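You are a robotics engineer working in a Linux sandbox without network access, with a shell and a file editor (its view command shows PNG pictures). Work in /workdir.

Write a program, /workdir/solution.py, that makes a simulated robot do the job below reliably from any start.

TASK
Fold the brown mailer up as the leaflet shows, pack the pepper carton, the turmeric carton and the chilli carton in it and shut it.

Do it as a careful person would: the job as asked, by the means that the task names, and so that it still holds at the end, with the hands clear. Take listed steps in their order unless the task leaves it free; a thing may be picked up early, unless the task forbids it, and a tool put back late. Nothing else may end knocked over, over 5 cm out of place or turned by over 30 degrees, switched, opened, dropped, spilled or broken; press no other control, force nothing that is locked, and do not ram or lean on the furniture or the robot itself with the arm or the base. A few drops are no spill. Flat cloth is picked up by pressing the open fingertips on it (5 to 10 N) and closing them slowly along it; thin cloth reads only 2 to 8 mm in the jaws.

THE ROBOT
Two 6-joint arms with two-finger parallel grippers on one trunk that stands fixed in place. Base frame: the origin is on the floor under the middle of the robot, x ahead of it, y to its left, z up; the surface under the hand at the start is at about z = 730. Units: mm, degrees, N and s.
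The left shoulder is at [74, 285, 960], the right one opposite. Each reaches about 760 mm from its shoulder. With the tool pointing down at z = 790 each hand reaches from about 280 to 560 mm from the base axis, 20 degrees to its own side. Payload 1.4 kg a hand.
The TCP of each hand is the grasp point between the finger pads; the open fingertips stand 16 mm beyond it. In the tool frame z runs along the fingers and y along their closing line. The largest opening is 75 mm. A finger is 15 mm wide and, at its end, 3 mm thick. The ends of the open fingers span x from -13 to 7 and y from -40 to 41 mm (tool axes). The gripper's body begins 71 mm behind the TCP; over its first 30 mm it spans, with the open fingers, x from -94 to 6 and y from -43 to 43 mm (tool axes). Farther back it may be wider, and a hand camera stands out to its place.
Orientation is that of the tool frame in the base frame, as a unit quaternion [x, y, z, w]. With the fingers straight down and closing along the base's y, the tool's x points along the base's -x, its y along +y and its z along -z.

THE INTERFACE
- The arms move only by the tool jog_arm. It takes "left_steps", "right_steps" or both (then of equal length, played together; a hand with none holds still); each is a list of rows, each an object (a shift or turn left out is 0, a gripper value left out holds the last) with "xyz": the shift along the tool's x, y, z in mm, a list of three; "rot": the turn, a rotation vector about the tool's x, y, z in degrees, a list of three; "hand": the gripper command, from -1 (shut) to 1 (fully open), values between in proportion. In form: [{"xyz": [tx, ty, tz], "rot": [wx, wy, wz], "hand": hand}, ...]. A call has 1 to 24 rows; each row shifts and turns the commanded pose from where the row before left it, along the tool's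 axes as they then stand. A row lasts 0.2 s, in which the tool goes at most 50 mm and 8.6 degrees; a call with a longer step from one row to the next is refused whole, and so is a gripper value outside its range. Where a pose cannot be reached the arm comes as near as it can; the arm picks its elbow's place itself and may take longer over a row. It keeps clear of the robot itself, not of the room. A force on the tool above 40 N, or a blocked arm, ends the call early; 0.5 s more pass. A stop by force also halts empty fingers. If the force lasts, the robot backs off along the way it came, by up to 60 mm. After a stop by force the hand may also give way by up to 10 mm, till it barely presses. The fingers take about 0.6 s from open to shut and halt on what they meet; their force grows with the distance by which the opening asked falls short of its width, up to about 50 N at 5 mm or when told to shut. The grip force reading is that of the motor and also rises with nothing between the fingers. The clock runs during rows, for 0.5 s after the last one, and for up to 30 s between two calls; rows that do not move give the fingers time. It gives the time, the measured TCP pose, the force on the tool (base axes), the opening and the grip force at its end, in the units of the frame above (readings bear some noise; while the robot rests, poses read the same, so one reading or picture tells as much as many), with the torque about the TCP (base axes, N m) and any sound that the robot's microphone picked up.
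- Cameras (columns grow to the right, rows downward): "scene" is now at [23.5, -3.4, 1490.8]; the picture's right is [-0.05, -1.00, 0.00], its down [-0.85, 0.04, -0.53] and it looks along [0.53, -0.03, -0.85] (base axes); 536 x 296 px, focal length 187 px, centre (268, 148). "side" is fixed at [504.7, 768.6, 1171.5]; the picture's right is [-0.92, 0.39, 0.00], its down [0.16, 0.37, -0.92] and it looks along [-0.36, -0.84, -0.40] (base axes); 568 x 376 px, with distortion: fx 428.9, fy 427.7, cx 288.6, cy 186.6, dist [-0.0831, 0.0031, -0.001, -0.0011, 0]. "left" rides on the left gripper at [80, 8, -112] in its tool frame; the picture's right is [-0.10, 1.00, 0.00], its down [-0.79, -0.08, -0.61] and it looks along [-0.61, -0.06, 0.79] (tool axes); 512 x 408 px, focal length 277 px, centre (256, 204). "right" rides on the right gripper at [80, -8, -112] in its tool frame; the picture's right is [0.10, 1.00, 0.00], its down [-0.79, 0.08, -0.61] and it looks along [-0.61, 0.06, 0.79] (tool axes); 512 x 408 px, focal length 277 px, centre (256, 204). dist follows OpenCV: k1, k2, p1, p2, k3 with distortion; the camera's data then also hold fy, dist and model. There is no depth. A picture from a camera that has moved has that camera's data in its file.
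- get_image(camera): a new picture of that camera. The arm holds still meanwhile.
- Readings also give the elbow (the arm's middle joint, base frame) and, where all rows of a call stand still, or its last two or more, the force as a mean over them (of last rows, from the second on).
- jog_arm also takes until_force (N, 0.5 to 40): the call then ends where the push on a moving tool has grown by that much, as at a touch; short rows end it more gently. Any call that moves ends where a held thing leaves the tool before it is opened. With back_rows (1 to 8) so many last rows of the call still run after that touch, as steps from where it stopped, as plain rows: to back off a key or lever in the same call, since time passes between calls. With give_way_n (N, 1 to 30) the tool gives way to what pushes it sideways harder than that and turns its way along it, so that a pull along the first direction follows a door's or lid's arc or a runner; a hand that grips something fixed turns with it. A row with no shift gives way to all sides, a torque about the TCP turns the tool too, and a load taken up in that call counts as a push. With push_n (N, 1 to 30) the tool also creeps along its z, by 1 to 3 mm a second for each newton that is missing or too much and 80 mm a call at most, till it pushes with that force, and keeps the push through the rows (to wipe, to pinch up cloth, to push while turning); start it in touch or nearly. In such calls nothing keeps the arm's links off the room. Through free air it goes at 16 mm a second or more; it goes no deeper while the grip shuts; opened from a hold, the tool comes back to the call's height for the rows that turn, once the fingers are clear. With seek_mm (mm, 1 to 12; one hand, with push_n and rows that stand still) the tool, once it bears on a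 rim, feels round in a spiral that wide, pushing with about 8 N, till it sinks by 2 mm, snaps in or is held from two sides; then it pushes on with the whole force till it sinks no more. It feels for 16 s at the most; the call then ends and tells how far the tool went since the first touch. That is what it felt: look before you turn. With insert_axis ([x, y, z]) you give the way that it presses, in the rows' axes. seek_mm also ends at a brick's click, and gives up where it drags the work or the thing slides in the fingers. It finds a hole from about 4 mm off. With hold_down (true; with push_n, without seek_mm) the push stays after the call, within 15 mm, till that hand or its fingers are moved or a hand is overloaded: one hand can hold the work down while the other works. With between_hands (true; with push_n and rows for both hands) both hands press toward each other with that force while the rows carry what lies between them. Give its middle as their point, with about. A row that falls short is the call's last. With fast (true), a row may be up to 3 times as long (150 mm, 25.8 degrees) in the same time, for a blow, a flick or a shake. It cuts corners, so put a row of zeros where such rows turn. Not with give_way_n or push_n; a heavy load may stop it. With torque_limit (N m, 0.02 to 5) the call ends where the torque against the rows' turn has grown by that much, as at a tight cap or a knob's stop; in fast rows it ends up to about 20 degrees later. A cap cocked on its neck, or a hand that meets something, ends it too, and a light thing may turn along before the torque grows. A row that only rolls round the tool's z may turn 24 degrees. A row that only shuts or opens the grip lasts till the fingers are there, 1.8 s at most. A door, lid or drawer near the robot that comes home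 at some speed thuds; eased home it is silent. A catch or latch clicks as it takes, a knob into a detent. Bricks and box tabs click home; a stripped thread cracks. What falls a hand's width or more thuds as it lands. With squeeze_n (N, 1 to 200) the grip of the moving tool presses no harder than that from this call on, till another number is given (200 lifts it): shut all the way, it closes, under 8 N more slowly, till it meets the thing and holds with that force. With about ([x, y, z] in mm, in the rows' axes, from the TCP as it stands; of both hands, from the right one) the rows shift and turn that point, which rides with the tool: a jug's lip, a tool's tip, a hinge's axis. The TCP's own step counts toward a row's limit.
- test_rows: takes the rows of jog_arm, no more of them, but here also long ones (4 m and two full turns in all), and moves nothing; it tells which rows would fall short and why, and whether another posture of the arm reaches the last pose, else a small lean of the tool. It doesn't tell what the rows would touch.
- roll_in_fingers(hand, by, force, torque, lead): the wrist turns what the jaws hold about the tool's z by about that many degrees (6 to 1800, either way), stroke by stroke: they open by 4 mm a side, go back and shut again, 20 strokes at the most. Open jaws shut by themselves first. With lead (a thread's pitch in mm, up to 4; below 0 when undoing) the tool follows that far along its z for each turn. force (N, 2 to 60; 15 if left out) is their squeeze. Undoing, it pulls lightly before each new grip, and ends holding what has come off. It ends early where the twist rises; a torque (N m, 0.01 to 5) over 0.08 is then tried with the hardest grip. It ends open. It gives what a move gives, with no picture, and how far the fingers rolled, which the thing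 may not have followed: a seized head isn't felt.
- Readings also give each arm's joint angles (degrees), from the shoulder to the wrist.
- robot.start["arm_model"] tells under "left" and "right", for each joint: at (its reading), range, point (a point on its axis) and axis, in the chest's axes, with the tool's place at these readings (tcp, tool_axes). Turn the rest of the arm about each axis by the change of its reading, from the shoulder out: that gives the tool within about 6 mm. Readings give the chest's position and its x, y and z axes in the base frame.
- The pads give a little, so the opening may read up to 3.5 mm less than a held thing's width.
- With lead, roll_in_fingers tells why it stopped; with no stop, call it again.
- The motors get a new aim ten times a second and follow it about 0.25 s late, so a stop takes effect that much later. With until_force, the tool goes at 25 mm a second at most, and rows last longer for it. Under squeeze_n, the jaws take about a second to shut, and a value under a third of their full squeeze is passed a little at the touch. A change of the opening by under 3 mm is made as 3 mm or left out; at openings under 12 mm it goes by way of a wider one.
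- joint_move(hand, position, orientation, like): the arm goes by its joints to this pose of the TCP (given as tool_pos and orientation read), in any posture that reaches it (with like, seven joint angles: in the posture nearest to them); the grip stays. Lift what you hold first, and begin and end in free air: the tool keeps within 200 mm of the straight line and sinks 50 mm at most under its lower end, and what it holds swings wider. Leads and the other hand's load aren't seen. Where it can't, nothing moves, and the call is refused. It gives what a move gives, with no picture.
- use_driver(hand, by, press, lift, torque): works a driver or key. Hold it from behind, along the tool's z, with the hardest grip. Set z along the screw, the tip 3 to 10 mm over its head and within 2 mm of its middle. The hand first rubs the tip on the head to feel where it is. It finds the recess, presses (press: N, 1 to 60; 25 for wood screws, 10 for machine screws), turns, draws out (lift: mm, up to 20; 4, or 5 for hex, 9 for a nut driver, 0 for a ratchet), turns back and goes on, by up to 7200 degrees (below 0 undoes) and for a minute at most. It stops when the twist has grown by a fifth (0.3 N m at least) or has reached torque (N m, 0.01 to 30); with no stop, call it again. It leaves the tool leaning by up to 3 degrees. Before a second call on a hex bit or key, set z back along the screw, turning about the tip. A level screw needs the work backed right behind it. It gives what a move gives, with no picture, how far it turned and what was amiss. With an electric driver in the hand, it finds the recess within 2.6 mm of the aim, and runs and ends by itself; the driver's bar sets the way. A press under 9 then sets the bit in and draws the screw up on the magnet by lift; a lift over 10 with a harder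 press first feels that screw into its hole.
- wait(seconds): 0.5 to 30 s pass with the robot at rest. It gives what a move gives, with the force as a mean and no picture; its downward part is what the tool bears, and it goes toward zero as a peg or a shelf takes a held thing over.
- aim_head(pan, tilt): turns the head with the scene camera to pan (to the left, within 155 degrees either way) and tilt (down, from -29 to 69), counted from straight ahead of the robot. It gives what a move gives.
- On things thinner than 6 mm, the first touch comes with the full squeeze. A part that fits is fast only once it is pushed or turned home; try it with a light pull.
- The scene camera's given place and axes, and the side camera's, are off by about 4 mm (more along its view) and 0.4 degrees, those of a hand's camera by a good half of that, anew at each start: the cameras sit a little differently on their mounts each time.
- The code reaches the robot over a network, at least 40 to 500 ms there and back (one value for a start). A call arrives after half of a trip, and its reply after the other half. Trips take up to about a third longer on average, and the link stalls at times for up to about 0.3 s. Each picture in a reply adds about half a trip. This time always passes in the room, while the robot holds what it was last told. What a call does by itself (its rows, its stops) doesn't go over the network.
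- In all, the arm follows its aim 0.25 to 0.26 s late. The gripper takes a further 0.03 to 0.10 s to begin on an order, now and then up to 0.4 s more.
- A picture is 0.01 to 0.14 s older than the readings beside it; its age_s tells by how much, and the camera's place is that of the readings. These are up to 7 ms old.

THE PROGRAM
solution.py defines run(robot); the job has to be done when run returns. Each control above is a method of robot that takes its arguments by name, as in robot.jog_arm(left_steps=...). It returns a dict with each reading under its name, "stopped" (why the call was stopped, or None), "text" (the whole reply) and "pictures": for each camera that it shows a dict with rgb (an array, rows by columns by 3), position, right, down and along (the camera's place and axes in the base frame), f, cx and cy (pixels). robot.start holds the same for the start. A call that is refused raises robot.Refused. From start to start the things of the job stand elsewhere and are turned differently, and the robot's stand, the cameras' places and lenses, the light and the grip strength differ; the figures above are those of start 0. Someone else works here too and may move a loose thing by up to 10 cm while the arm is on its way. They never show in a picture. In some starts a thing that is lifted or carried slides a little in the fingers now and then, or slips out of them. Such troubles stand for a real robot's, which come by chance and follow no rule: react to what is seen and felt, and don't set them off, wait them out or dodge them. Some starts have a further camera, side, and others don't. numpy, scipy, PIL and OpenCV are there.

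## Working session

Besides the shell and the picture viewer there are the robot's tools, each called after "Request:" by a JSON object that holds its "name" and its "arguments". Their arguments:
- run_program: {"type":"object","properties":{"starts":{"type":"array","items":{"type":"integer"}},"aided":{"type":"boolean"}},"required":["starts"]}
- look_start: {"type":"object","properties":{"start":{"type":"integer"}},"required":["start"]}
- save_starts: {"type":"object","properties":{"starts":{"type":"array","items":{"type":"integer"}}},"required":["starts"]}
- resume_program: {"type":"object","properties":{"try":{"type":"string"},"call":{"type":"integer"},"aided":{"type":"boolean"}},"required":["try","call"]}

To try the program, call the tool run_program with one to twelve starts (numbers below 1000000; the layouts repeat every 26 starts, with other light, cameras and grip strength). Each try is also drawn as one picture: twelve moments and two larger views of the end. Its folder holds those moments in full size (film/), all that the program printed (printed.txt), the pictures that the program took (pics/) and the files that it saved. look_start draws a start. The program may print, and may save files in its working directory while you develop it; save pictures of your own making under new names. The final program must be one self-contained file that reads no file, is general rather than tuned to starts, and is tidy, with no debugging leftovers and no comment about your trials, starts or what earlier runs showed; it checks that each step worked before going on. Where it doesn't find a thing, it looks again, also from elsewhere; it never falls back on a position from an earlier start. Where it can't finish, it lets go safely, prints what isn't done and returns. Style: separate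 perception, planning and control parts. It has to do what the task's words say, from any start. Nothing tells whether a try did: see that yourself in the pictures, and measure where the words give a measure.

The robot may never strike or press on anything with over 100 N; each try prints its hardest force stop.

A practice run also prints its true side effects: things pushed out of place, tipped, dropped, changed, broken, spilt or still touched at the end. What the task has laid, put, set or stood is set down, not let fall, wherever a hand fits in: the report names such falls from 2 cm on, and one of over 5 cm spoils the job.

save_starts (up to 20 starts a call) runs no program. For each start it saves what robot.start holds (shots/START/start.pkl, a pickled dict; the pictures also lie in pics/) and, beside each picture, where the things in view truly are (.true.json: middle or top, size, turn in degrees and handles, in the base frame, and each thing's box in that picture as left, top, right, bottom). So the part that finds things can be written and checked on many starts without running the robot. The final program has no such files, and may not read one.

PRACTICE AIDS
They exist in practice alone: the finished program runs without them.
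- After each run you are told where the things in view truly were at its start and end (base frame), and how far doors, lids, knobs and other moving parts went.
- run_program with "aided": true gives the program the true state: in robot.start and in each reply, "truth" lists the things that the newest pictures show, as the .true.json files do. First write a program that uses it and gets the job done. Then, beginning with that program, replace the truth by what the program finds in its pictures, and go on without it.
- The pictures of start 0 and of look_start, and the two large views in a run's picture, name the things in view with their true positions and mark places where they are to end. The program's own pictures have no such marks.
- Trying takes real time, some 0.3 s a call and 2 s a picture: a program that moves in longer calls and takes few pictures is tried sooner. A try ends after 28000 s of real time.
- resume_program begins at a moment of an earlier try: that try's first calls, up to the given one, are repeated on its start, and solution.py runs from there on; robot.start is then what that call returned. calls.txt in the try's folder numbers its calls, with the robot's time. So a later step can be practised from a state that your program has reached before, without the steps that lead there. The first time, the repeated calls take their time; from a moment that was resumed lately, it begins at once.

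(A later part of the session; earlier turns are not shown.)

```bash
cd /workdir && cat src/x_dev.py tools/mock.py tools/tr.sh tools/lib.py tools/lay.py tools/up.py
```

```text
import pickle, zlib, time, traceback, sys
np.set_printoptions(suppress=True, precision=1, linewidth=160)
TRUE_NAMES = {'front wall': 'front', 'back wall': 'back', 'lid': 'lid', 'tuck flap': 'tuck'}
for _s in ('left', 'right'):
    for _a, _b in (('front ear', 'fear'), ('back ear', 'bear'), ('lid wing', 'wing'), ('outer wall', 'outer'), ('wall top', 'top'), ('inner wall', 'inner')):
        TRUE_NAMES[f'{_s} {_a}'] = _b + _s[0].upper()


class Stop(Exception):
    pass


class Spy:
    """Wraps the robot: logs calls and keeps the newest truth."""
    def __init__(self, robot):
        self.robot, self.start, self.Refused = robot, robot.start, robot.Refused
        self.things, self.log, self.last, self.before, self.fresh = {}, [], robot.start, 0, set()
        self.see(robot.start)

    def see(self, r):
        for t in r.get('truth') or []:
            self.things[t['name']] = t

    def __getattr__(self, name):
        def call(**k):
            r = getattr(self.robot, name)(**k)
            self.see(r)
            if 'time' in r: self.last = r
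            keep = {a: b for a, b in r.items() if a not in ('text', 'pictures')}
            if name == 'get_image':
                self.fresh |= {t['name'] for t in r.get('truth') or []}
                shot = r['pictures'][k['camera']]
                if shot: keep['shot'] = {a: b for a, b in shot.items() if a != 'rgb'}
            self.log.append(dict(call=name, args=k, reply=keep))
            return r
        return call

    def calls(self):
        return self.before + len(self.log)

    def angles(self):
        return {TRUE_NAMES[n[13:]]: t['now'] for n, t in self.things.items() if 'now' in t and n[13:] in TRUE_NAMES}

    def pose(self, name, z):
        t = self.things[name]
        return level(t['centre'][0], t['centre'][1], t['yaw'], z)


def state_of(job):
    tr = job.eyes.tracker
    return dict(arms={s: (a.command, a.aim.__dict__, a.sent_opening, a.errors, a.reading, a.width) for s, a in job.arms.items()},
                world=pickle.loads(pickle.dumps(job.world.__dict__)), cov=tr.cov.copy(), fits=dict(tr.fits),
                own={k: v for k, v in job.__dict__.items() if isinstance(v, (int, float, str, bool, set, type(None))) and not k.startswith('x_')})


def restore(job, state):
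    job.world.__dict__.update(state['world'])
    job.__dict__.update(state['own'])
    job.eyes.tracker.cov, job.eyes.tracker.fits = state['cov'], state['fits']
    for s, (command, aim, opening, errors, reading, width) in state['arms'].items():
        a = job.arms[s]
        a.set_errors(errors)
        a.command, a.aim, a.sent_opening, a.reading, a.width = command, Aim(**aim), opening, reading, width


class DevJob(Job):
    def __init__(self, robot):
        self.spy = Spy(robot)
        self.x_mock = type(robot).__name__ == 'Mock'
        super().__init__(self.spy)
        self.shown, self.looks, self.trace, self.x_depth = {}, [], open('trace.txt', 'w'), 0
        if self.x_mock:
            return robot.attach(self)
        eyes, tracker = self.eyes, self.eyes.tracker
        picture, update, find, play = eyes.picture, tracker.update, eyes.find_cartons, self.driver.play

        def picture2(side=None):
            p = picture(side)
            p.call, p.readings = len(self.spy.log) - 1, {s: (a.reading, a.width) for s, a in self.arms.items()}
            return p

        def update2(pictures):
            state, unsure = state_of(self), [n for n, d in tracker.doubts().items() if d > 3]
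            t0 = time.process_time()
            ok = update(pictures)
            fresh = {TRUE_NAMES.get(n[13:]) for n in self.spy.fresh}
            self.looks.append(dict(state=state, pictures=[(p.call, p.arm and p.arm.side, p.readings) for p in pictures], things=dict(self.spy.things), fresh=fresh, ok=ok))
            s = f'look{len(self.looks) - 1} {"".join(p.arm.name[0] if p.arm else "s" for p in pictures)} {tracker.share:.2f}{"" if ok else " REJECTED"} {time.process_time() - t0:.1f}s'
            if ok and 'brown mailer' in self.spy.things:
                D, A, doubts = inv(self.spy.pose('brown mailer', 741)) @ self.world.mailer, self.spy.angles(), tracker.doubts()
                s += f' dM{np.r_[D[:2, 3], heading(D)]}'
                s += ''.join(f' {n}{"" if n in fresh else "?"}={A[n]:.0f}:{self.world.angles[n] - A[n]:+.0f}' + (f'~{doubts[n]:.0f}' if doubts[n] > 3 else '')
                             for n in A if n in unsure or (n in fresh and abs(self.world.angles[n] - A[n]) > 4))
                self.spy.fresh = set()
            self.say(s, False)
            return ok

        def find2(pictures, *a):
            found = find(pictures, *a)
            s = 'cartons'
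            for n, d in found.items():
                s += f' {n} ~{d:.0f}'
                if n + ' carton' in self.spy.things:
                    T = self.spy.pose(n + ' carton', 748)
                    D, B = inv(T) @ self.world.cartons[n], inv(self.spy.pose('brown mailer', 741)) @ T
                    s += f' at{T[:2, 3]} d{np.r_[(self.world.cartons[n] - T)[:2, 3], wrap(2 * heading(D)) / 2]}'
                    if np.abs(B[:2, 3]).max() < 80: s += f' BOX{np.r_[B[:2, 3], wrap(2 * heading(B)) / 2, self.spy.things[n + " carton"]["centre"][2]]}'
            self.say(s, False)
            return found

        def play2(*a):
            try:
                play(*a)
            finally:
                st = [f for f in traceback.extract_stack() if f.name not in ('play2', 'move', 'ensure', '<lambda>', 'stroke')]
                self.say('/'.join(f.name for f in st[-2:]))

        eyes.picture, tracker.update, eyes.find_cartons, self.driver.play = picture2, update2, find2, play2

    def say(self, tag, moved=True):
        s = f"#{self.spy.calls()} {self.spy.last['time']:.0f}s {tag}"
        if moved and 'brown mailer' in self.spy.things:
            ang = {n: a for n, a in self.spy.angles().items() if abs(a - self.shown.get(n, 0)) > 1.6}
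            self.shown.update(ang)
            t, M = self.spy.things['brown mailer'], self.world.mailer
            s += f" M{t['centre'][0]:.0f},{t['centre'][1]:.0f},{t['yaw']:.0f}" + (f" tilt{t['tilt']}" if t['tilt'] else '') + ''.join(f' {n}={a:.0f}' for n, a in ang.items())
            for side, arm in self.arms.items():
                if M is not None and (arm.name + '_steps') in self.spy.log[-1]['args'] and 'reach' not in tag:
                    f = np.array([side, 1, 1])
                    s += f" |{arm.name[0]} {(apply(inv(M), arm.where()) * f).round(0)} e{(M[:3, :3].T @ (arm.where() - arm.aim.point) * f).round(0) if 0 else ''} F{(M[:3, :3].T @ arm.force * f).round(0)} w{arm.width:.0f}".replace('. ', ' ').replace('.]', ']').replace(' e ', ' ')
            if self.spy.last.get('heard'): s += f" HEARD {self.spy.last['heard']}"
        print(s, file=self.trace, flush=True)

    def ensure(self, what, done, action, tries=3):
        def action2():
            n = self.spy.calls()
            if self.x_mock:
                print('==', what)
            else:
                self.say(f'== {what}', False)
                if self.x_depth == 1:
                    print(f"#{n} {self.spy.last['time']:.0f}s {what}")
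                    pickle.dump(dict(state_of(self), things=self.spy.things, calls=n, model=self.spy.start['arm_model'], key=self.spy.last['left_tool_pos']), open(f'cp_{n:03d}.pkl', 'wb'))
            if STOP and STOP in what:
                raise Stop()
            try:
                action()
            except Trouble as t:
                self.say(f'TROUBLE {t}', False)
                raise
        self.x_depth += 1
        try:
            super().ensure(what, done, action2, tries)
        finally:
            self.x_depth -= 1

    def save(self):
        pickle.dump({'log': self.spy.log, 'start': {k: v for k, v in self.spy.start.items() if k != 'pictures'}, 'looks': self.looks, 'before': self.spy.before}, open('log.pkl', 'wb'))


def run(robot):
    states = pickle.loads(zlib.decompress(bytes.fromhex(RESUME))) if RESUME else []
    state = min(states, key=lambda s: np.abs(np.subtract(s['key'], robot.start['left_tool_pos'])).sum()) if states else None
    if state:
        robot.start.setdefault('arm_model', state['model'])
        robot.start['truth'] = list(state['things'].values())
    job = DevJob(robot)
    if state:
        restore(job, state)
        job.spy.before = state['calls']
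    try:
        (EXPERIMENT or Job.work)(job)
        print('ALL DONE', job.spy.last['time'])
    except Stop:
        print('stopped', job.spy.last['time'])
    except Exception:
        print("CRASH", " < ".join(f"{f.name}:{f.lineno}" for f in traceback.extract_tb(sys.exc_info()[2])[::-1][:6]), repr(sys.exc_info()[1]))
    if not job.x_mock:
        job.save()
# kinematic mock: plays solution.py (dev build) with perfect perception, reports clearances after each move
import sys,os,copy,pickle,json,glob,time,traceback
sys.path.insert(0,'/workdir/tools')
import numpy as np, geo
from dev import tile
G={'__name__':'sol'}; exec(compile(open('/workdir/solution.py').read(),'solution.py','exec'),G); globals().update({k:v for k,v in G.items() if not k.startswith('__')})
NAMES=[f'f{i}' for i in range(6) for s in 'ab']+['body','motor','cam','rod','j5','l4','j4','fore']
BOARDS={1:(449,53),2:(520,-18),4:(520,-18),11:(484,-14),15:(414,18),19:(449,-18)}
LEVEL=int(os.environ.get('ALL',0))
class Mock:
    class Refused(Exception): pass
    def __init__(s,n=1):
        s.start=pickle.load(open(f'/workdir/shots/{n}/start.pkl','rb')); s.num=n
        T={}
        for f in glob.glob(f'/workdir/shots/{n}/pics/*.true.json'):
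            for t in json.load(open(f))['things']: T[t['name']]=t
        s.things=T
        s.T={h:pose(Rot.from_quat(s.start[h+'_orientation']).as_matrix(),s.start[h+'_tool_pos']) for h in ('left','right')}
        s.w={h:75 for h in s.T}; s.t=0; s.n=0; s.worst={}; s.ims=[]; s.tags=[]
    def attach(s,job):
        s.job=job; w=job.world; tr=job.eyes.tracker; P=lambda t,z: level(*t['centre'][:2],t['yaw'],z)
        def blank(scene):
            b=s.things.get('sample parcel work board'); w.board=P(b,740) if b else level(*BOARDS[s.num],-45,740)
            if w.mailer is None:
                w.mailer=P(s.things['brown mailer'],741)
                for c in ('pepper','turmeric','chilli'): w.cartons[c]=P(s.things[c+' carton'],748.5)
            return True
        def update(pictures):
            s.t+=1
            for p in pictures:
                if p.arm: tr.fits[p.arm.side]+=1
            return True
        def picture(side=None):
            s.t+=.5; return type('P',(),{'arm':job.arms.get(side)})
        job.eyes.find_blank=job.eyes.find_mailer=blank; tr.update=update; job.eyes.picture=picture
        job.eyes.find_cartons=lambda p,names=('pepper','turmeric','chilli'): {n:1 for n in names if n in w.cartons}
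        play,stroke=job.driver.play,job.stroke
        def play2(*a):
            play(*a)
            st=[f.name for f in traceback.extract_stack() if f.name not in ('play2','move','ensure','<lambda>','stroke','stroke2','action2')]
            s.tag='/'.join(st[-2:]); s.pending and s.mark(s.tag)
        def stroke2(side,keys,speed=60.,rest=0):
            s.pending=False
            for k,key in enumerate(keys):
                stroke(side,[key],speed); s.t-=.9*(k>0); s.mark(f'{s.tag}.{k}')
            s.pending=True
        s.pending=True; job.driver.play=play2; job.stroke=stroke2; job.say=lambda t,m=True: print('   ',t)
        G['print']=lambda *a,**k: None if str(a[0]).startswith('==') and not LEVEL else print(*a,**k)
        job.driver.sounds=lambda:'click'
    def low(s,k,v,info):
        if k not in s.worst or v<s.worst[k][0]: s.worst[k]=(v,info)
    def check(s):
        S={}
        for a in s.job.arms.values():
            q=a.kin.ik(s.T[a.name]); S[a.name]=so=a.solids(q,s.w[a.name]); p,r=so.beads()
            room=np.minimum(q-a.kin.limits[:,0],a.kin.limits[:,1]-q); room[2]-=20
            s.low(a.name[0]+'m',room.min(),f'j{room.argmin()+1}')
            s.low(a.name[0]+'plat',(PLATFORM.distances(p)-r).min(),'')
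            s.low(a.name[0]+'floor',(s.job.world.headroom(p)-r)[so.owner>=10].min(),'')
        p,r=S['left'].beads(); d=S['right'].distances(p)-r; s.low('arms',d.min(),NAMES[d.min(1).argmin()]); s.S=S
    def mark(s,tag):
        s.check(); w=s.job.world; fr=panel_frames(w.angles); out=''
        for h,so in s.S.items():
            hits=[]
            for n,p in [] if w.mailer is None else [(n,apply(w.mailer@fr[n],p)) for n,p in PANEL_POINTS.items()]+[(n,apply(T,CARTON_TOP)) for n,T in w.cartons.items()]:
                P=p[p[:,2]>745]
                if len(P):
                    d=so.distances(P).min(1)
                    if d.min()<5: hits.append(f'{n}:{NAMES[d.argmin()]}:{d.min():.0f}')
            if hits: out+=f' {h[0]}[{" ".join(hits)}]'
        lim={'m':4,'plat':9,'floor':-1,'arms':18}
        bad=' '.join(f'{k}={v[0]:.0f}{v[1]}' for k,v in s.worst.items() if v[0]<lim[k if k=='arms' else k[1:]])
        rep=bad==getattr(s,'bad',''); s.bad=bad
        if (bad and not rep) or (out and LEVEL) or LEVEL>1: print(f'{s.t:4.0f}s {tag:14s}',out if LEVEL else '','  !!'+bad if bad else '')
        s.worst={}
        if any(a in tag for a in sys.argv[1:]):
            hands={a.name:(a.pose_at(a.kin.ik(s.T[a.name])),s.w[a.name]) for a in s.job.arms.values()}
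            for eye in json.loads(os.environ.get('EYES','[[60,-520,330],[520,160,300]]')):
                s.ims.append(geo.scene(w.mailer,w.angles,hands,eye,tag,620,size=(480,400)))
    def reply(s):
        s.n+=1
        r=dict(time=s.t,stopped=None,text='')
        for h in s.T:
            r[h+'_tool_pos']=s.T[h][:3,3].tolist(); r[h+'_orientation']=Rot.from_matrix(s.T[h][:3,:3]).as_quat().tolist()
            r[h+'_contact_force']=[0,0,4.]; r[h+'_gripper_width']=38.2 if abs(s.w[h]-30)<.1 and any(f.name in ('take_carton','pack') for f in traceback.extract_stack()) else s.w[h]
        return r
    def jog_arm(s,left_steps=None,right_steps=None,**k):
        S={h:v for h,v in (('left',left_steps),('right',right_steps)) if v}
        for i in range(len(next(iter(S.values())))):
            for h,v in S.items():
                assert np.linalg.norm(v[i]['xyz'])<=50 and np.linalg.norm(v[i]['rot'])<=8.6
                s.T[h]=s.T[h]@pose(from_rotvec(v[i].get('rot',[0,0,0])),v[i].get('xyz',[0,0,0]))
                if 'hand' in v[i]: s.w[h]=(v[i]['hand']+1)*37.5
            s.t+=.2; s.check()
        s.t+=.9
        return s.reply()
    def wait(s,seconds): s.t+=seconds; return s.reply()
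    def aim_head(s,**k): return s.reply()
os.chdir('/tmp')
for n in os.environ.get('START','1').split(','):
    m=Mock(int(n)); t0=time.time(); print('######## start',n)
    G['run'](m); print('cpu',round(time.time()-t0))
    if m.ims: tile(m.ims,4,'m')
#!/bin/bash
# tr.sh run from-pattern [lines]
grep -v "reach M[-0-9,]*\( tilt[0-9]*\)\?$" /workdir/runs/$1/trace.txt | sed -n "/$2/,\$p" | sed 's/action2\///' | cut -c1-${W:-190} | head -${3:-40}
import sys,pickle,glob,json,time,os
sys.path.insert(0,'/workdir/tools')
from dev import tile
for _f in ('kin','blank','solid','arms','world','pic','track','cartons','route','stage','strokes','job'):
    if os.path.exists(f'/workdir/src/{_f}.py'): exec(compile(open(f'/workdir/src/{_f}.py').read(),_f,'exec'),globals())
np.set_printoptions(suppress=True,precision=1,linewidth=170)
TRUE_NAMES = {'front wall': 'front', 'back wall': 'back', 'lid': 'lid', 'tuck flap': 'tuck'}
for _s in ('left', 'right'):
    for _a, _b in (('front ear', 'fear'), ('back ear', 'bear'), ('lid wing', 'wing'), ('outer wall', 'outer'), ('wall top', 'top'), ('inner wall', 'inner')):
        TRUE_NAMES[f'{_s} {_a}'] = _b + _s[0].upper()
def shots(name):
    """yields (camera, shot, last reply with readings, things so far, fresh names)"""
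    L=pickle.load(open(glob.glob(f'/workdir/runs/{name}/log.pkl')[0],'rb')); st=L['start']; last=st
    things={t['name']:t for t in st.get('truth') or []}; out=[]
    for e in L['log']:
        r=e['reply']
        if 'time' in r: last=r
        things={**things,**{t['name']:t for t in r.get('truth') or []}}
        if e['call']=='get_image': out.append((e['args']['camera'],r['pictures'][e['args']['camera']],last,things,{t['name'] for t in r.get('truth') or []}))
    return st,out
def tpose(t,z=None): return level(t['centre'][0],t['centre'][1],t['yaw'],z or t['centre'][2])
def tangles(things): return {TRUE_NAMES[n[13:]]:t['now'] for n,t in things.items() if 'now' in t and n[13:] in TRUE_NAMES}
def perr(A,B): D=inv(B)@A; return np.r_[D[:2,3],wrap(heading(D))]
def draw(shot,seen,pic=None,text=''):
    im=shot['rgb'].copy()
    if pic is not None: im=(im*(.5+.5*pic.free[...,None])).astype(np.uint8)
    if len(seen.index):
        for p,n,s in zip(seen.pixels,seen.normals,seen.support()):
            d=np.array([-n[1],n[0]])*4
            cv2.line(im,tuple(np.int32((p-d)*16)),tuple(np.int32((p+d)*16)),(0,0,255) if s>.4 else (255,0,0),1,cv2.LINE_AA,4)
    cv2.putText(im,text,(4,14),0,.45,(255,255,255),1,cv2.LINE_AA)
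    return im
from dev import *
import json
for n in range(26):
    T={}
    for f in glob.glob(f'/workdir/shots/{n}/pics/*.true.json'):
        for t in json.load(open(f))['things']: T[t['name']]=t
    b=T.get('sample parcel work board'); m=T['brown mailer']
    s=f"{n:2d} M{m['centre'][:2]} {m['yaw']:6.0f} "
    if b: s+=f"B{b['centre'][:2]} {b['yaw']} x+y={sum(b['centre'][:2]):.0f} "
    for c in ('pepper','turmeric','chilli'):
        t=T.get(c+' carton'); s+=f"{c[0]}{[int(a) for a in t['centre'][:2]]}{t['yaw']:.0f} " if t else '- '
    st=pickle.load(open(f'/workdir/shots/{n}/start.pkl','rb'))
    print(s,np.array(st['chest position']).round(0), [k for k in T if 'mailer' not in k and 'carton' not in k and 'board' not in k])
import sys, cv2, numpy as np
# usage: up.py out scale file[:x0,y0,x1,y1] ... ; tiles
out=sys.argv[1]; sc=float(sys.argv[2]); cols=int(sys.argv[3])
ims=[]
for a in sys.argv[4:]:
    p=a.split(':'); im=cv2.imread(p[0])
    if len(p)>1:
        x0,y0,x1,y1=map(int,p[1].split(',')); im=im[y0:y1,x0:x1]
    ims.append(cv2.resize(im,None,fx=sc,fy=sc,interpolation=cv2.INTER_CUBIC if sc>1 else cv2.INTER_AREA))
h=max(i.shape[0] for i in ims); w=max(i.shape[1] for i in ims)
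rows=(len(ims)+cols-1)//cols
M=np.zeros((rows*h,cols*w,3),np.uint8)
for k,i in enumerate(ims):
    M[k//cols*h:k//cols*h+i.shape[0],k%cols*w:k%cols*w+i.shape[1]]=i
cv2.imwrite(out,M)
```

```bash
cd /workdir && ls runs | tail -30; W=230 tools/tr.sh 033_start1 . 90; python3 tools/lay.py | cut -c1-150
```

```text
010_start1
011_start1
012_start1
013_start1
014_start1
015_start1
016_start1
017_start1
018_start1
019_start1
020_start1
021_start1
022_start1
023_start1
024_start1
025_start1
026_start1
027_start1
028_start1
029_start1
030_start1
031_start1
032_start0
032_start10
032_start13
032_start18
033_start1
033_start12
033_start3
033_start7
#0 0s == looking for the blank
#3 4s look0 s 0.71 0.1s dM[ 0.7 -3.9  0.1]
#4 4s look1 r 0.72 0.2s dM[ 0.8 -4.  -0. ]
#5 4s look2 l 0.83 0.2s dM[ 0.8 -3.6  0. ]
#8 12s look3 r 0.81 0.2s dM[ 0.8 -3.4  0.1]
#8 12s look4 l 0.85 0.2s dM[ 0.7 -3.3  0.1]
#11 16s look5 r 0.78 0.1s dM[ 0.7 -3.3  0.1]
#11 16s look6 l 0.78 0.1s dM[ 0.7 -3.3  0.1]
#11 16s cartons pepper ~2 at[256. 248.] d[-1.9 -6.1  0. ] turmeric ~1 at[ 552. -187.] d[-1.  -2.7 -1. ] chilli ~2 at[ 677. -146.] d[ 1.2 -2.1  4. ]
#11 16s == folding the front wall up
#11 16s == clearing the board
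#13 24s cartons turmeric ~1 at[ 552. -187.] d[-1.6 -4.2  0.5]
#15 28s clear_way/pull_carton M401,5,-45 |r [243 -31  13] F[4 5 8] w0
#16 30s clear_way/pull_carton M401,5,-45 |r [317 -71  14] F[-5 -5  3] w0
#17 32s clear_way/pull_carton M401,5,-45 |r [318 -70  66] F[-5 -7  0] w60
#18 32s cartons turmeric ~1 at[ 572. -244.] d[-1.6 -7.6  0. ]
#18 32s == laying the blank straight
#20 41s drag M384,1,-77 |r [ 45 -75  -2] F[4 4 7] w0 |l [40 90 -0] F[ 6 -2  7] w0
#21 42s drag M384,1,-77 |r [ 42 -83  23] F[-0 -1 -1] w0 |l [33 93 23] F[-4  1 -0] w0
#24 44s look7 rl 0.83 0.4s dM[ 2.7 -2.8 -0.1]
#24 44s == laying the blank straight
#26 52s drag M381,4,-84 |r [104  -5  -2] F[0 6 7] w0 |l [106  57   0] F[ 3 -5  6] w0
#27 53s drag M381,5,-85 |r [105 -12  24] F[-2  5 -2] w0 |l [104  60  24] F[-1  1 -2] w0
#30 55s look8 rl 0.83 0.3s dM[ 2.7 -2.5 -0.3]
#30 55s == laying the blank straight
#32 62s drag M381,5,-86 |r [108  19  -2] F[-1  5  6] w0 |l [110  34   1] F[ 2 -5  7] w0
#33 63s drag M381,5,-86 |r [111  14  23] F[ 0 -0 -2] w0 |l [108  38  24] F[-1  3 -1] w0
#36 65s look9 rl 0.84 0.3s dM[ 2.4 -3.1 -0.1]
#39 69s look10 r 0.79 0.1s dM[ 2.4 -2.9 -0.1]
#39 69s look11 l 0.85 0.1s dM[ 2.4 -2.6 -0.1]
#42 74s look12 r 0.73 0.1s dM[ 2.4 -2.7 -0.1]
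#42 74s look13 l 0.79 0.1s dM[ 2.5 -2.6 -0.2]
#45 78s look14 r 0.79 0.1s dM[ 2.4 -2.7 -0.2]
#45 78s look15 l 0.82 0.1s dM[ 2.4 -2.6 -0.2]
#48 81s look16 r 0.80 0.1s dM[ 2.3 -2.7 -0.3]
#48 81s look17 l 0.81 0.1s dM[ 2.2 -2.7 -0.2]
#51 85s look18 r 0.85 0.1s dM[ 2.2 -2.8 -0.2]
#51 85s look19 l 0.84 0.1s dM[ 2.2 -2.8 -0.2]
#54 91s look20 r 0.77 0.1s dM[ 2.2 -2.8 -0.2]
#54 91s look21 l 0.79 0.1s dM[ 2.1 -2.8 -0.2]
#56 96s fold_front/press M381,5,-86 |l [-5 26 -3] F[ 1  6 14] w0
#57 100s fold_front M381,4,-86 front=43 |r [ 72 -83  26] F[-1 -5 -2] w0
#58 103s fold_front M381,4,-86 front=146 fearR=-15 |r [ 73 -18  17] F[ 0 -6  9] w0
#59 105s fold_front M381,4,-86 front=75 fearR=-5 |r [ 71 -68  37] F[-2  2 -1] w0
#60 106s fold_front/withdraw M380,5,-86 fearL=-5 |l [12 33 31] F[ 0 -2 -1] w0
#63 110s look22 rl 0.76 0.8s dM[ 2.3 -1.8 -0. ] front=75:+0 fearR=-5:+7 fearL=-5:+6
#63 110s == folding the back wall up
#65 118s fold_back M383,5,-86 front=90 |l [ 40 -45  38] F[ 1 -1  1] w1
#66 120s fold_back M382,6,-86 tilt9 outerL=7 |r [101 149   4] F[ 0  3 -1] w0 |l [ 49 -44  46] F[-1  1  2] w1
#67 122s fold_back M382,8,-85 tilt4 front=75 outerL=1 wingR=2 |l [ 39 -46  79] F[ 0 -0 -2] w30
#69 130s fold_back/press M381,9,-84 back=5 wingR=11 |l [ 71 -12  -4] F[ 8 -0 16] w0
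#71 137s fold_back M376,5,-88 back=54 lid=2 wingR=23 |r [ 52 108  49] F[ 0 -4  3] w0
#72 140s fold_back M373,7,-88 back=53 |l [135 -14  -3] F[ 6 -2 16] w0
#73 143s fold_back M370,6,-89 back=122 |r [54  1 56] F[ 0  5 -2] w0
#74 145s fold_back M370,6,-89 bearL=-20 back=153 lid=10 bearR=-19 wingR=10 |r [ 54 -17  21] F[ 5  2 23] w0
#76 158s fold_back M370,5,-89 bearL=-39 back=164 lid=-3 bearR=-39 wingR=17 |r [133  78  47] F[-1 -2  1] w0
#77 160s fold_back/withdraw M369,9,-89 |l [163 -17  37] F[-0  2 -2] w0
#78 164s go_to_view/reach M369,9,-89 front=58 lid=0
#80 164s look23 rl 0.79 4.5s dM[ 1.8 -2.   0.2] front=58:+0 fearR=-6:+8 bearL=-39:+41 fearL=-5:+5 back?=164:-66 lid=0:+2 bearR=-39:+39 wingR=17:-0
#80 164s == folding the ears in
 0 M[237.0, -30.0]    -90 B[305.0, -30.0] -90.0 x+y=275 p[276, 310]-164 t[217, -333]-117 c[354, -392]95  [ -0.  -0. 960.] []
 1 M[401.0, 5.0]    -45 p[256, 248]-132 t[552, -187]-11 c[677, -146]-64  [  0.   0. 960.] []
 2 M[472.0, -66.0]    -45 p[385, 172]-72 t[704, -135]-22 c[714, -325]-17  [  0.  -0. 960.] []
 3 M[472.0, -66.0]    -45 B[520.0, -18.0] -45.0 x+y=502 p[310, 218]-2 t[591, -317]116 c[670, -124]160  [  0.   0. 960.] []
 4 M[472.0, -66.0]    -45 p[397, 173]-70 t[610, -318]28 c[689, -200]-80  [ -0.  -0. 960.] []
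 5 M[441.0, 36.0]    -25 B[520.0, 53.0] -45.0 x+y=573 p[313, 301]-17 t[615, -208]-98 c[750, -226]1  [ -0.  -0. 960.] []
 6 M[472.0, 5.0]    -45 B[520.0, 53.0] -45.0 x+y=573 p[269, 75]-117 t[670, -270]139 c[755, -199]-151  [  0.  -0. 960.] []
 7 M[401.0, -66.0]    -45 B[449.0, -18.0] -45.0 x+y=431 p[216, 96]106 t[538, -317]134 c[593, -133]124  [ -0.  -0. 960.] []
 8 M[472.0, 5.0]    -45 B[520.0, 53.0] -45.0 x+y=573 p[339, 243]-136 t[742, -218]161 c[639, -236]69  [  0.   0. 960.] []
 9 M[472.0, 5.0]    -45 B[520.0, 53.0] -45.0 x+y=573 p[313, 271]-69 t[637, -268]-89 c[715, -231]35  [ -0.   0. 960.] []
10 M[400.0, 29.0]   -171 B[449.0, -18.0] -45.0 x+y=431 p[184, 120]-130 t[544, -255]122 c[629, -329]107  [ -0.   0. 960.] []
11 M[435.0, -63.0]    -46 p[272, 220]31 t[694, -294]-10 c[658, -108]100  [ -0.  -0. 960.] []
12 M[401.0, 5.0]    -45 B[449.0, 53.0] -45.0 x+y=502 p[269, 255]-87 t[562, -238]147 c[467, -187]124  [ -0.   0. 960.] []
13 M[401.0, -66.0]    -45 B[449.0, -18.0] -45.0 x+y=431 p[216, 7]-156 t[617, -248]51 c[595, -140]114  [  0.  -0. 960.] []
14 M[432.0, -94.0]    -18 B[438.0, -10.0] -45.0 x+y=428 p[230, 196]140 t[706, -233]90 c[591, -336]142  [ -0.  -0. 960.] []
15 M[366.0, -30.0]    -45 p[209, 223]76 t[601, -270]161 c[641, -203]-148  [ -0.  -0. 960.] []
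16 M[401.0, 5.0]    -45 B[449.0, 53.0] -45.0 x+y=502 p[242, 271]150 t[604, -281]-44 c[632, -90]-102  [ -0.   0. 960.] []
17 M[348.0, -14.0]    -45 B[365.0, 63.0] -45.0 x+y=428 p[234, 255]75 t[630, -144]52 c[526, -233]124  [ -0.  -0. 960.] []
18 M[499.0, -104.0]    -47 B[487.0, 8.0] -45.0 x+y=495 p[331, 228]-5 t[676, -260]-31 c[768, -223]61  [  0.  -0. 960.] []
19 M[401.0, -66.0]    -45 p[339, 158]103 t[580, -308]59 c[676, -245]-128  [  0.   0. 960.] []
20 M[453.0, 17.0]    -45 B[501.0, 65.0] -45.0 x+y=566 p[248, 286]-171 t[707, -219]-176 c[738, -125]-68  [  0.   0. 960.] []
21 M[409.0, -74.0]    -45 B[457.0, -26.0] -45.0 x+y=431 p[229, 222]46 t[668, -263]-64 c[479, -267]117  [ -0.   0. 960.] []
22 M[472.0, 5.0]    -45 B[520.0, 53.0] -45.0 x+y=573 p[330, 288]-161 t[609, -233]159 c[763, -155]-72  [  0.  -0. 960.] []
23 M[472.0, -66.0]    -45 B[520.0, -18.0] -45.0 x+y=502 p[371, 169]134 t[725, -185]-118 c[712, -289]156  [  0.   0. 960.] []
24 M[436.0, -30.0]    -45 B[484.0, 18.0] -45.0 x+y=502 p[238, 180]-33 t[572, -260]92 c[666, -293]81  [ -0.   0. 960.] []
25 M[401.0, 5.0]    -45 B[449.0, 53.0] -45.0 x+y=502 p[210, 288]-141 t[602, -138]123 c[713, -145]73  [  0.  -0. 960.] []
```

```bash
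cd /workdir && ls runs/033_start1 runs/033_start1/film | head -50; for r in 3 7; do echo == $r; W=200 tools/tr.sh 033_start$r "folding the back" 22; done
```

```text
runs/033_start1:
calls.txt
cp_000.pkl
cp_011.pkl
cp_063.pkl
cp_080.pkl
film
film.png
log.pkl
pics
printed.txt
solution.py
trace.txt

runs/033_start1/film:
00_0s.png
01_12s.png
02_24s.png
03_42s.png
04_55s.png
05_69s.png
06_81s.png
07_96s.png
08_110s.png
09_137s.png
10_154s.png
11_165s.png
== 3
#67 106s == folding the back wall up
#69 113s fold_back M388,-2,-88 front=90 |l [ 39 -45  36] F[ 2 -1  1] w1
#70 115s fold_back M388,0,-87 tilt9 outerL=7 bearL=4 |r [101 148   4] F[-0 -3  1] w0 |l [ 47 -44  45] F[-2  1  3] w1
#71 117s fold_back M389,1,-87 tilt4 outerL=2 front=74 wingR=2 |l [ 38 -47  76] F[-0 -0 -2] w30
#72 123s press/reach M388,3,-86 tilt4 bearL=1
#73 125s fold_back/press M389,3,-86 back=5 wingR=11 |l [ 69 -12  -4] F[ 7 -0 16] w0
#75 132s fold_back M383,-1,-89 bearL=-1 back=54 lid=2 wingR=22 |r [ 51 109  50] F[-0 -6  1] w0
#76 134s fold_back M380,0,-89 outerL=-0 |l [132 -13  -3] F[ 7 -1 17] w0
#77 136s fold_back M376,-2,-91 back=122 |r [53  0 56] F[-0  5 -2] w0
#78 139s fold_back M375,-2,-91 bearL=-19 back=152 bearR=-18 wingR=16 |r [ 52 -14  21] F[ 2  2 22] w0
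#80 143s fold_back M358,0,-96 bearL=-7 front=68 back=77 bearR=-7 |r [132  75  54] F[ 1  5 -2] w0
#81 145s fold_back/withdraw M358,0,-96 |l [155 -12  50] F[-1  1 -2] w0
#84 149s look24 rl 0.83 4.4s dM[ 0.1 -3.6 -0.2] bearL=-7:+2 front=68:+1 fearR=-3:+6 back?=77:-0 lid=0:+1 bearR=-7:+1 wingR=16:-0
#84 149s == folding the ears in
== 7
#75 130s == folding the back wall up
#77 138s fold_back M357,-44,-85 front=90 |l [ 40 -46  39] F[ 1 -1  3] w1
#78 140s fold_back M357,-42,-85 tilt10 outerL=7 bearL=4 |r [101 148   5] F[ 1  6 -2] w0 |l [ 49 -45  47] F[-1  0  5] w1
#79 143s fold_back M356,-39,-84 tilt3 outerL=2 front=75 wingR=2 |l [ 41 -47  79] F[ 1 -1 -2] w30
#80 149s press/reach M356,-37,-84 tilt3 bearL=1
#81 150s fold_back/press M356,-38,-83 back=4 wingR=9 |l [ 71 -11  -4] F[ 7 -1 16] w0
#83 158s fold_back M350,-42,-87 outerL=0 bearL=-1 back=52 wingR=23 |r [ 53 108  48] F[ 1  5 -2] w0
#84 160s fold_back M347,-40,-87 back=51 |l [135 -14  -4] F[ 6 -1 15] w0
#85 163s fold_back M344,-42,-88 back=121 lid=2 |r [52  1 57] F[-1  5 -2] w0
#86 165s fold_back M344,-42,-89 bearL=-21 back=153 lid=10 bearR=-20 wingR=11 |r [ 53 -18  22] F[ 4  3 24] w0
#88 178s fold_back M345,-42,-88 fearL=-5 bearL=-40 back=164 lid=-3 bearR=-40 wingR=17 |r [134  78  46] F[ 2  5 -2] w0
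#89 180s fold_back/withdraw M343,-38,-88 |l [162 -17  37] F[ 0  2 -1] w0
#90 184s go_to_view/reach M343,-38,-88 front=58 lid=0
#92 184s look22 rl 0.78 3.6s dM[ 4.   0.8 -0.9] fearL=-5:+5 bearL=-40:+41 fearR=-7:+9 front=58:-1 back?=164:-66 lid=0:+2 bearR=-40:+40 wingR=17:+0
#92 184s == folding the ears in
```

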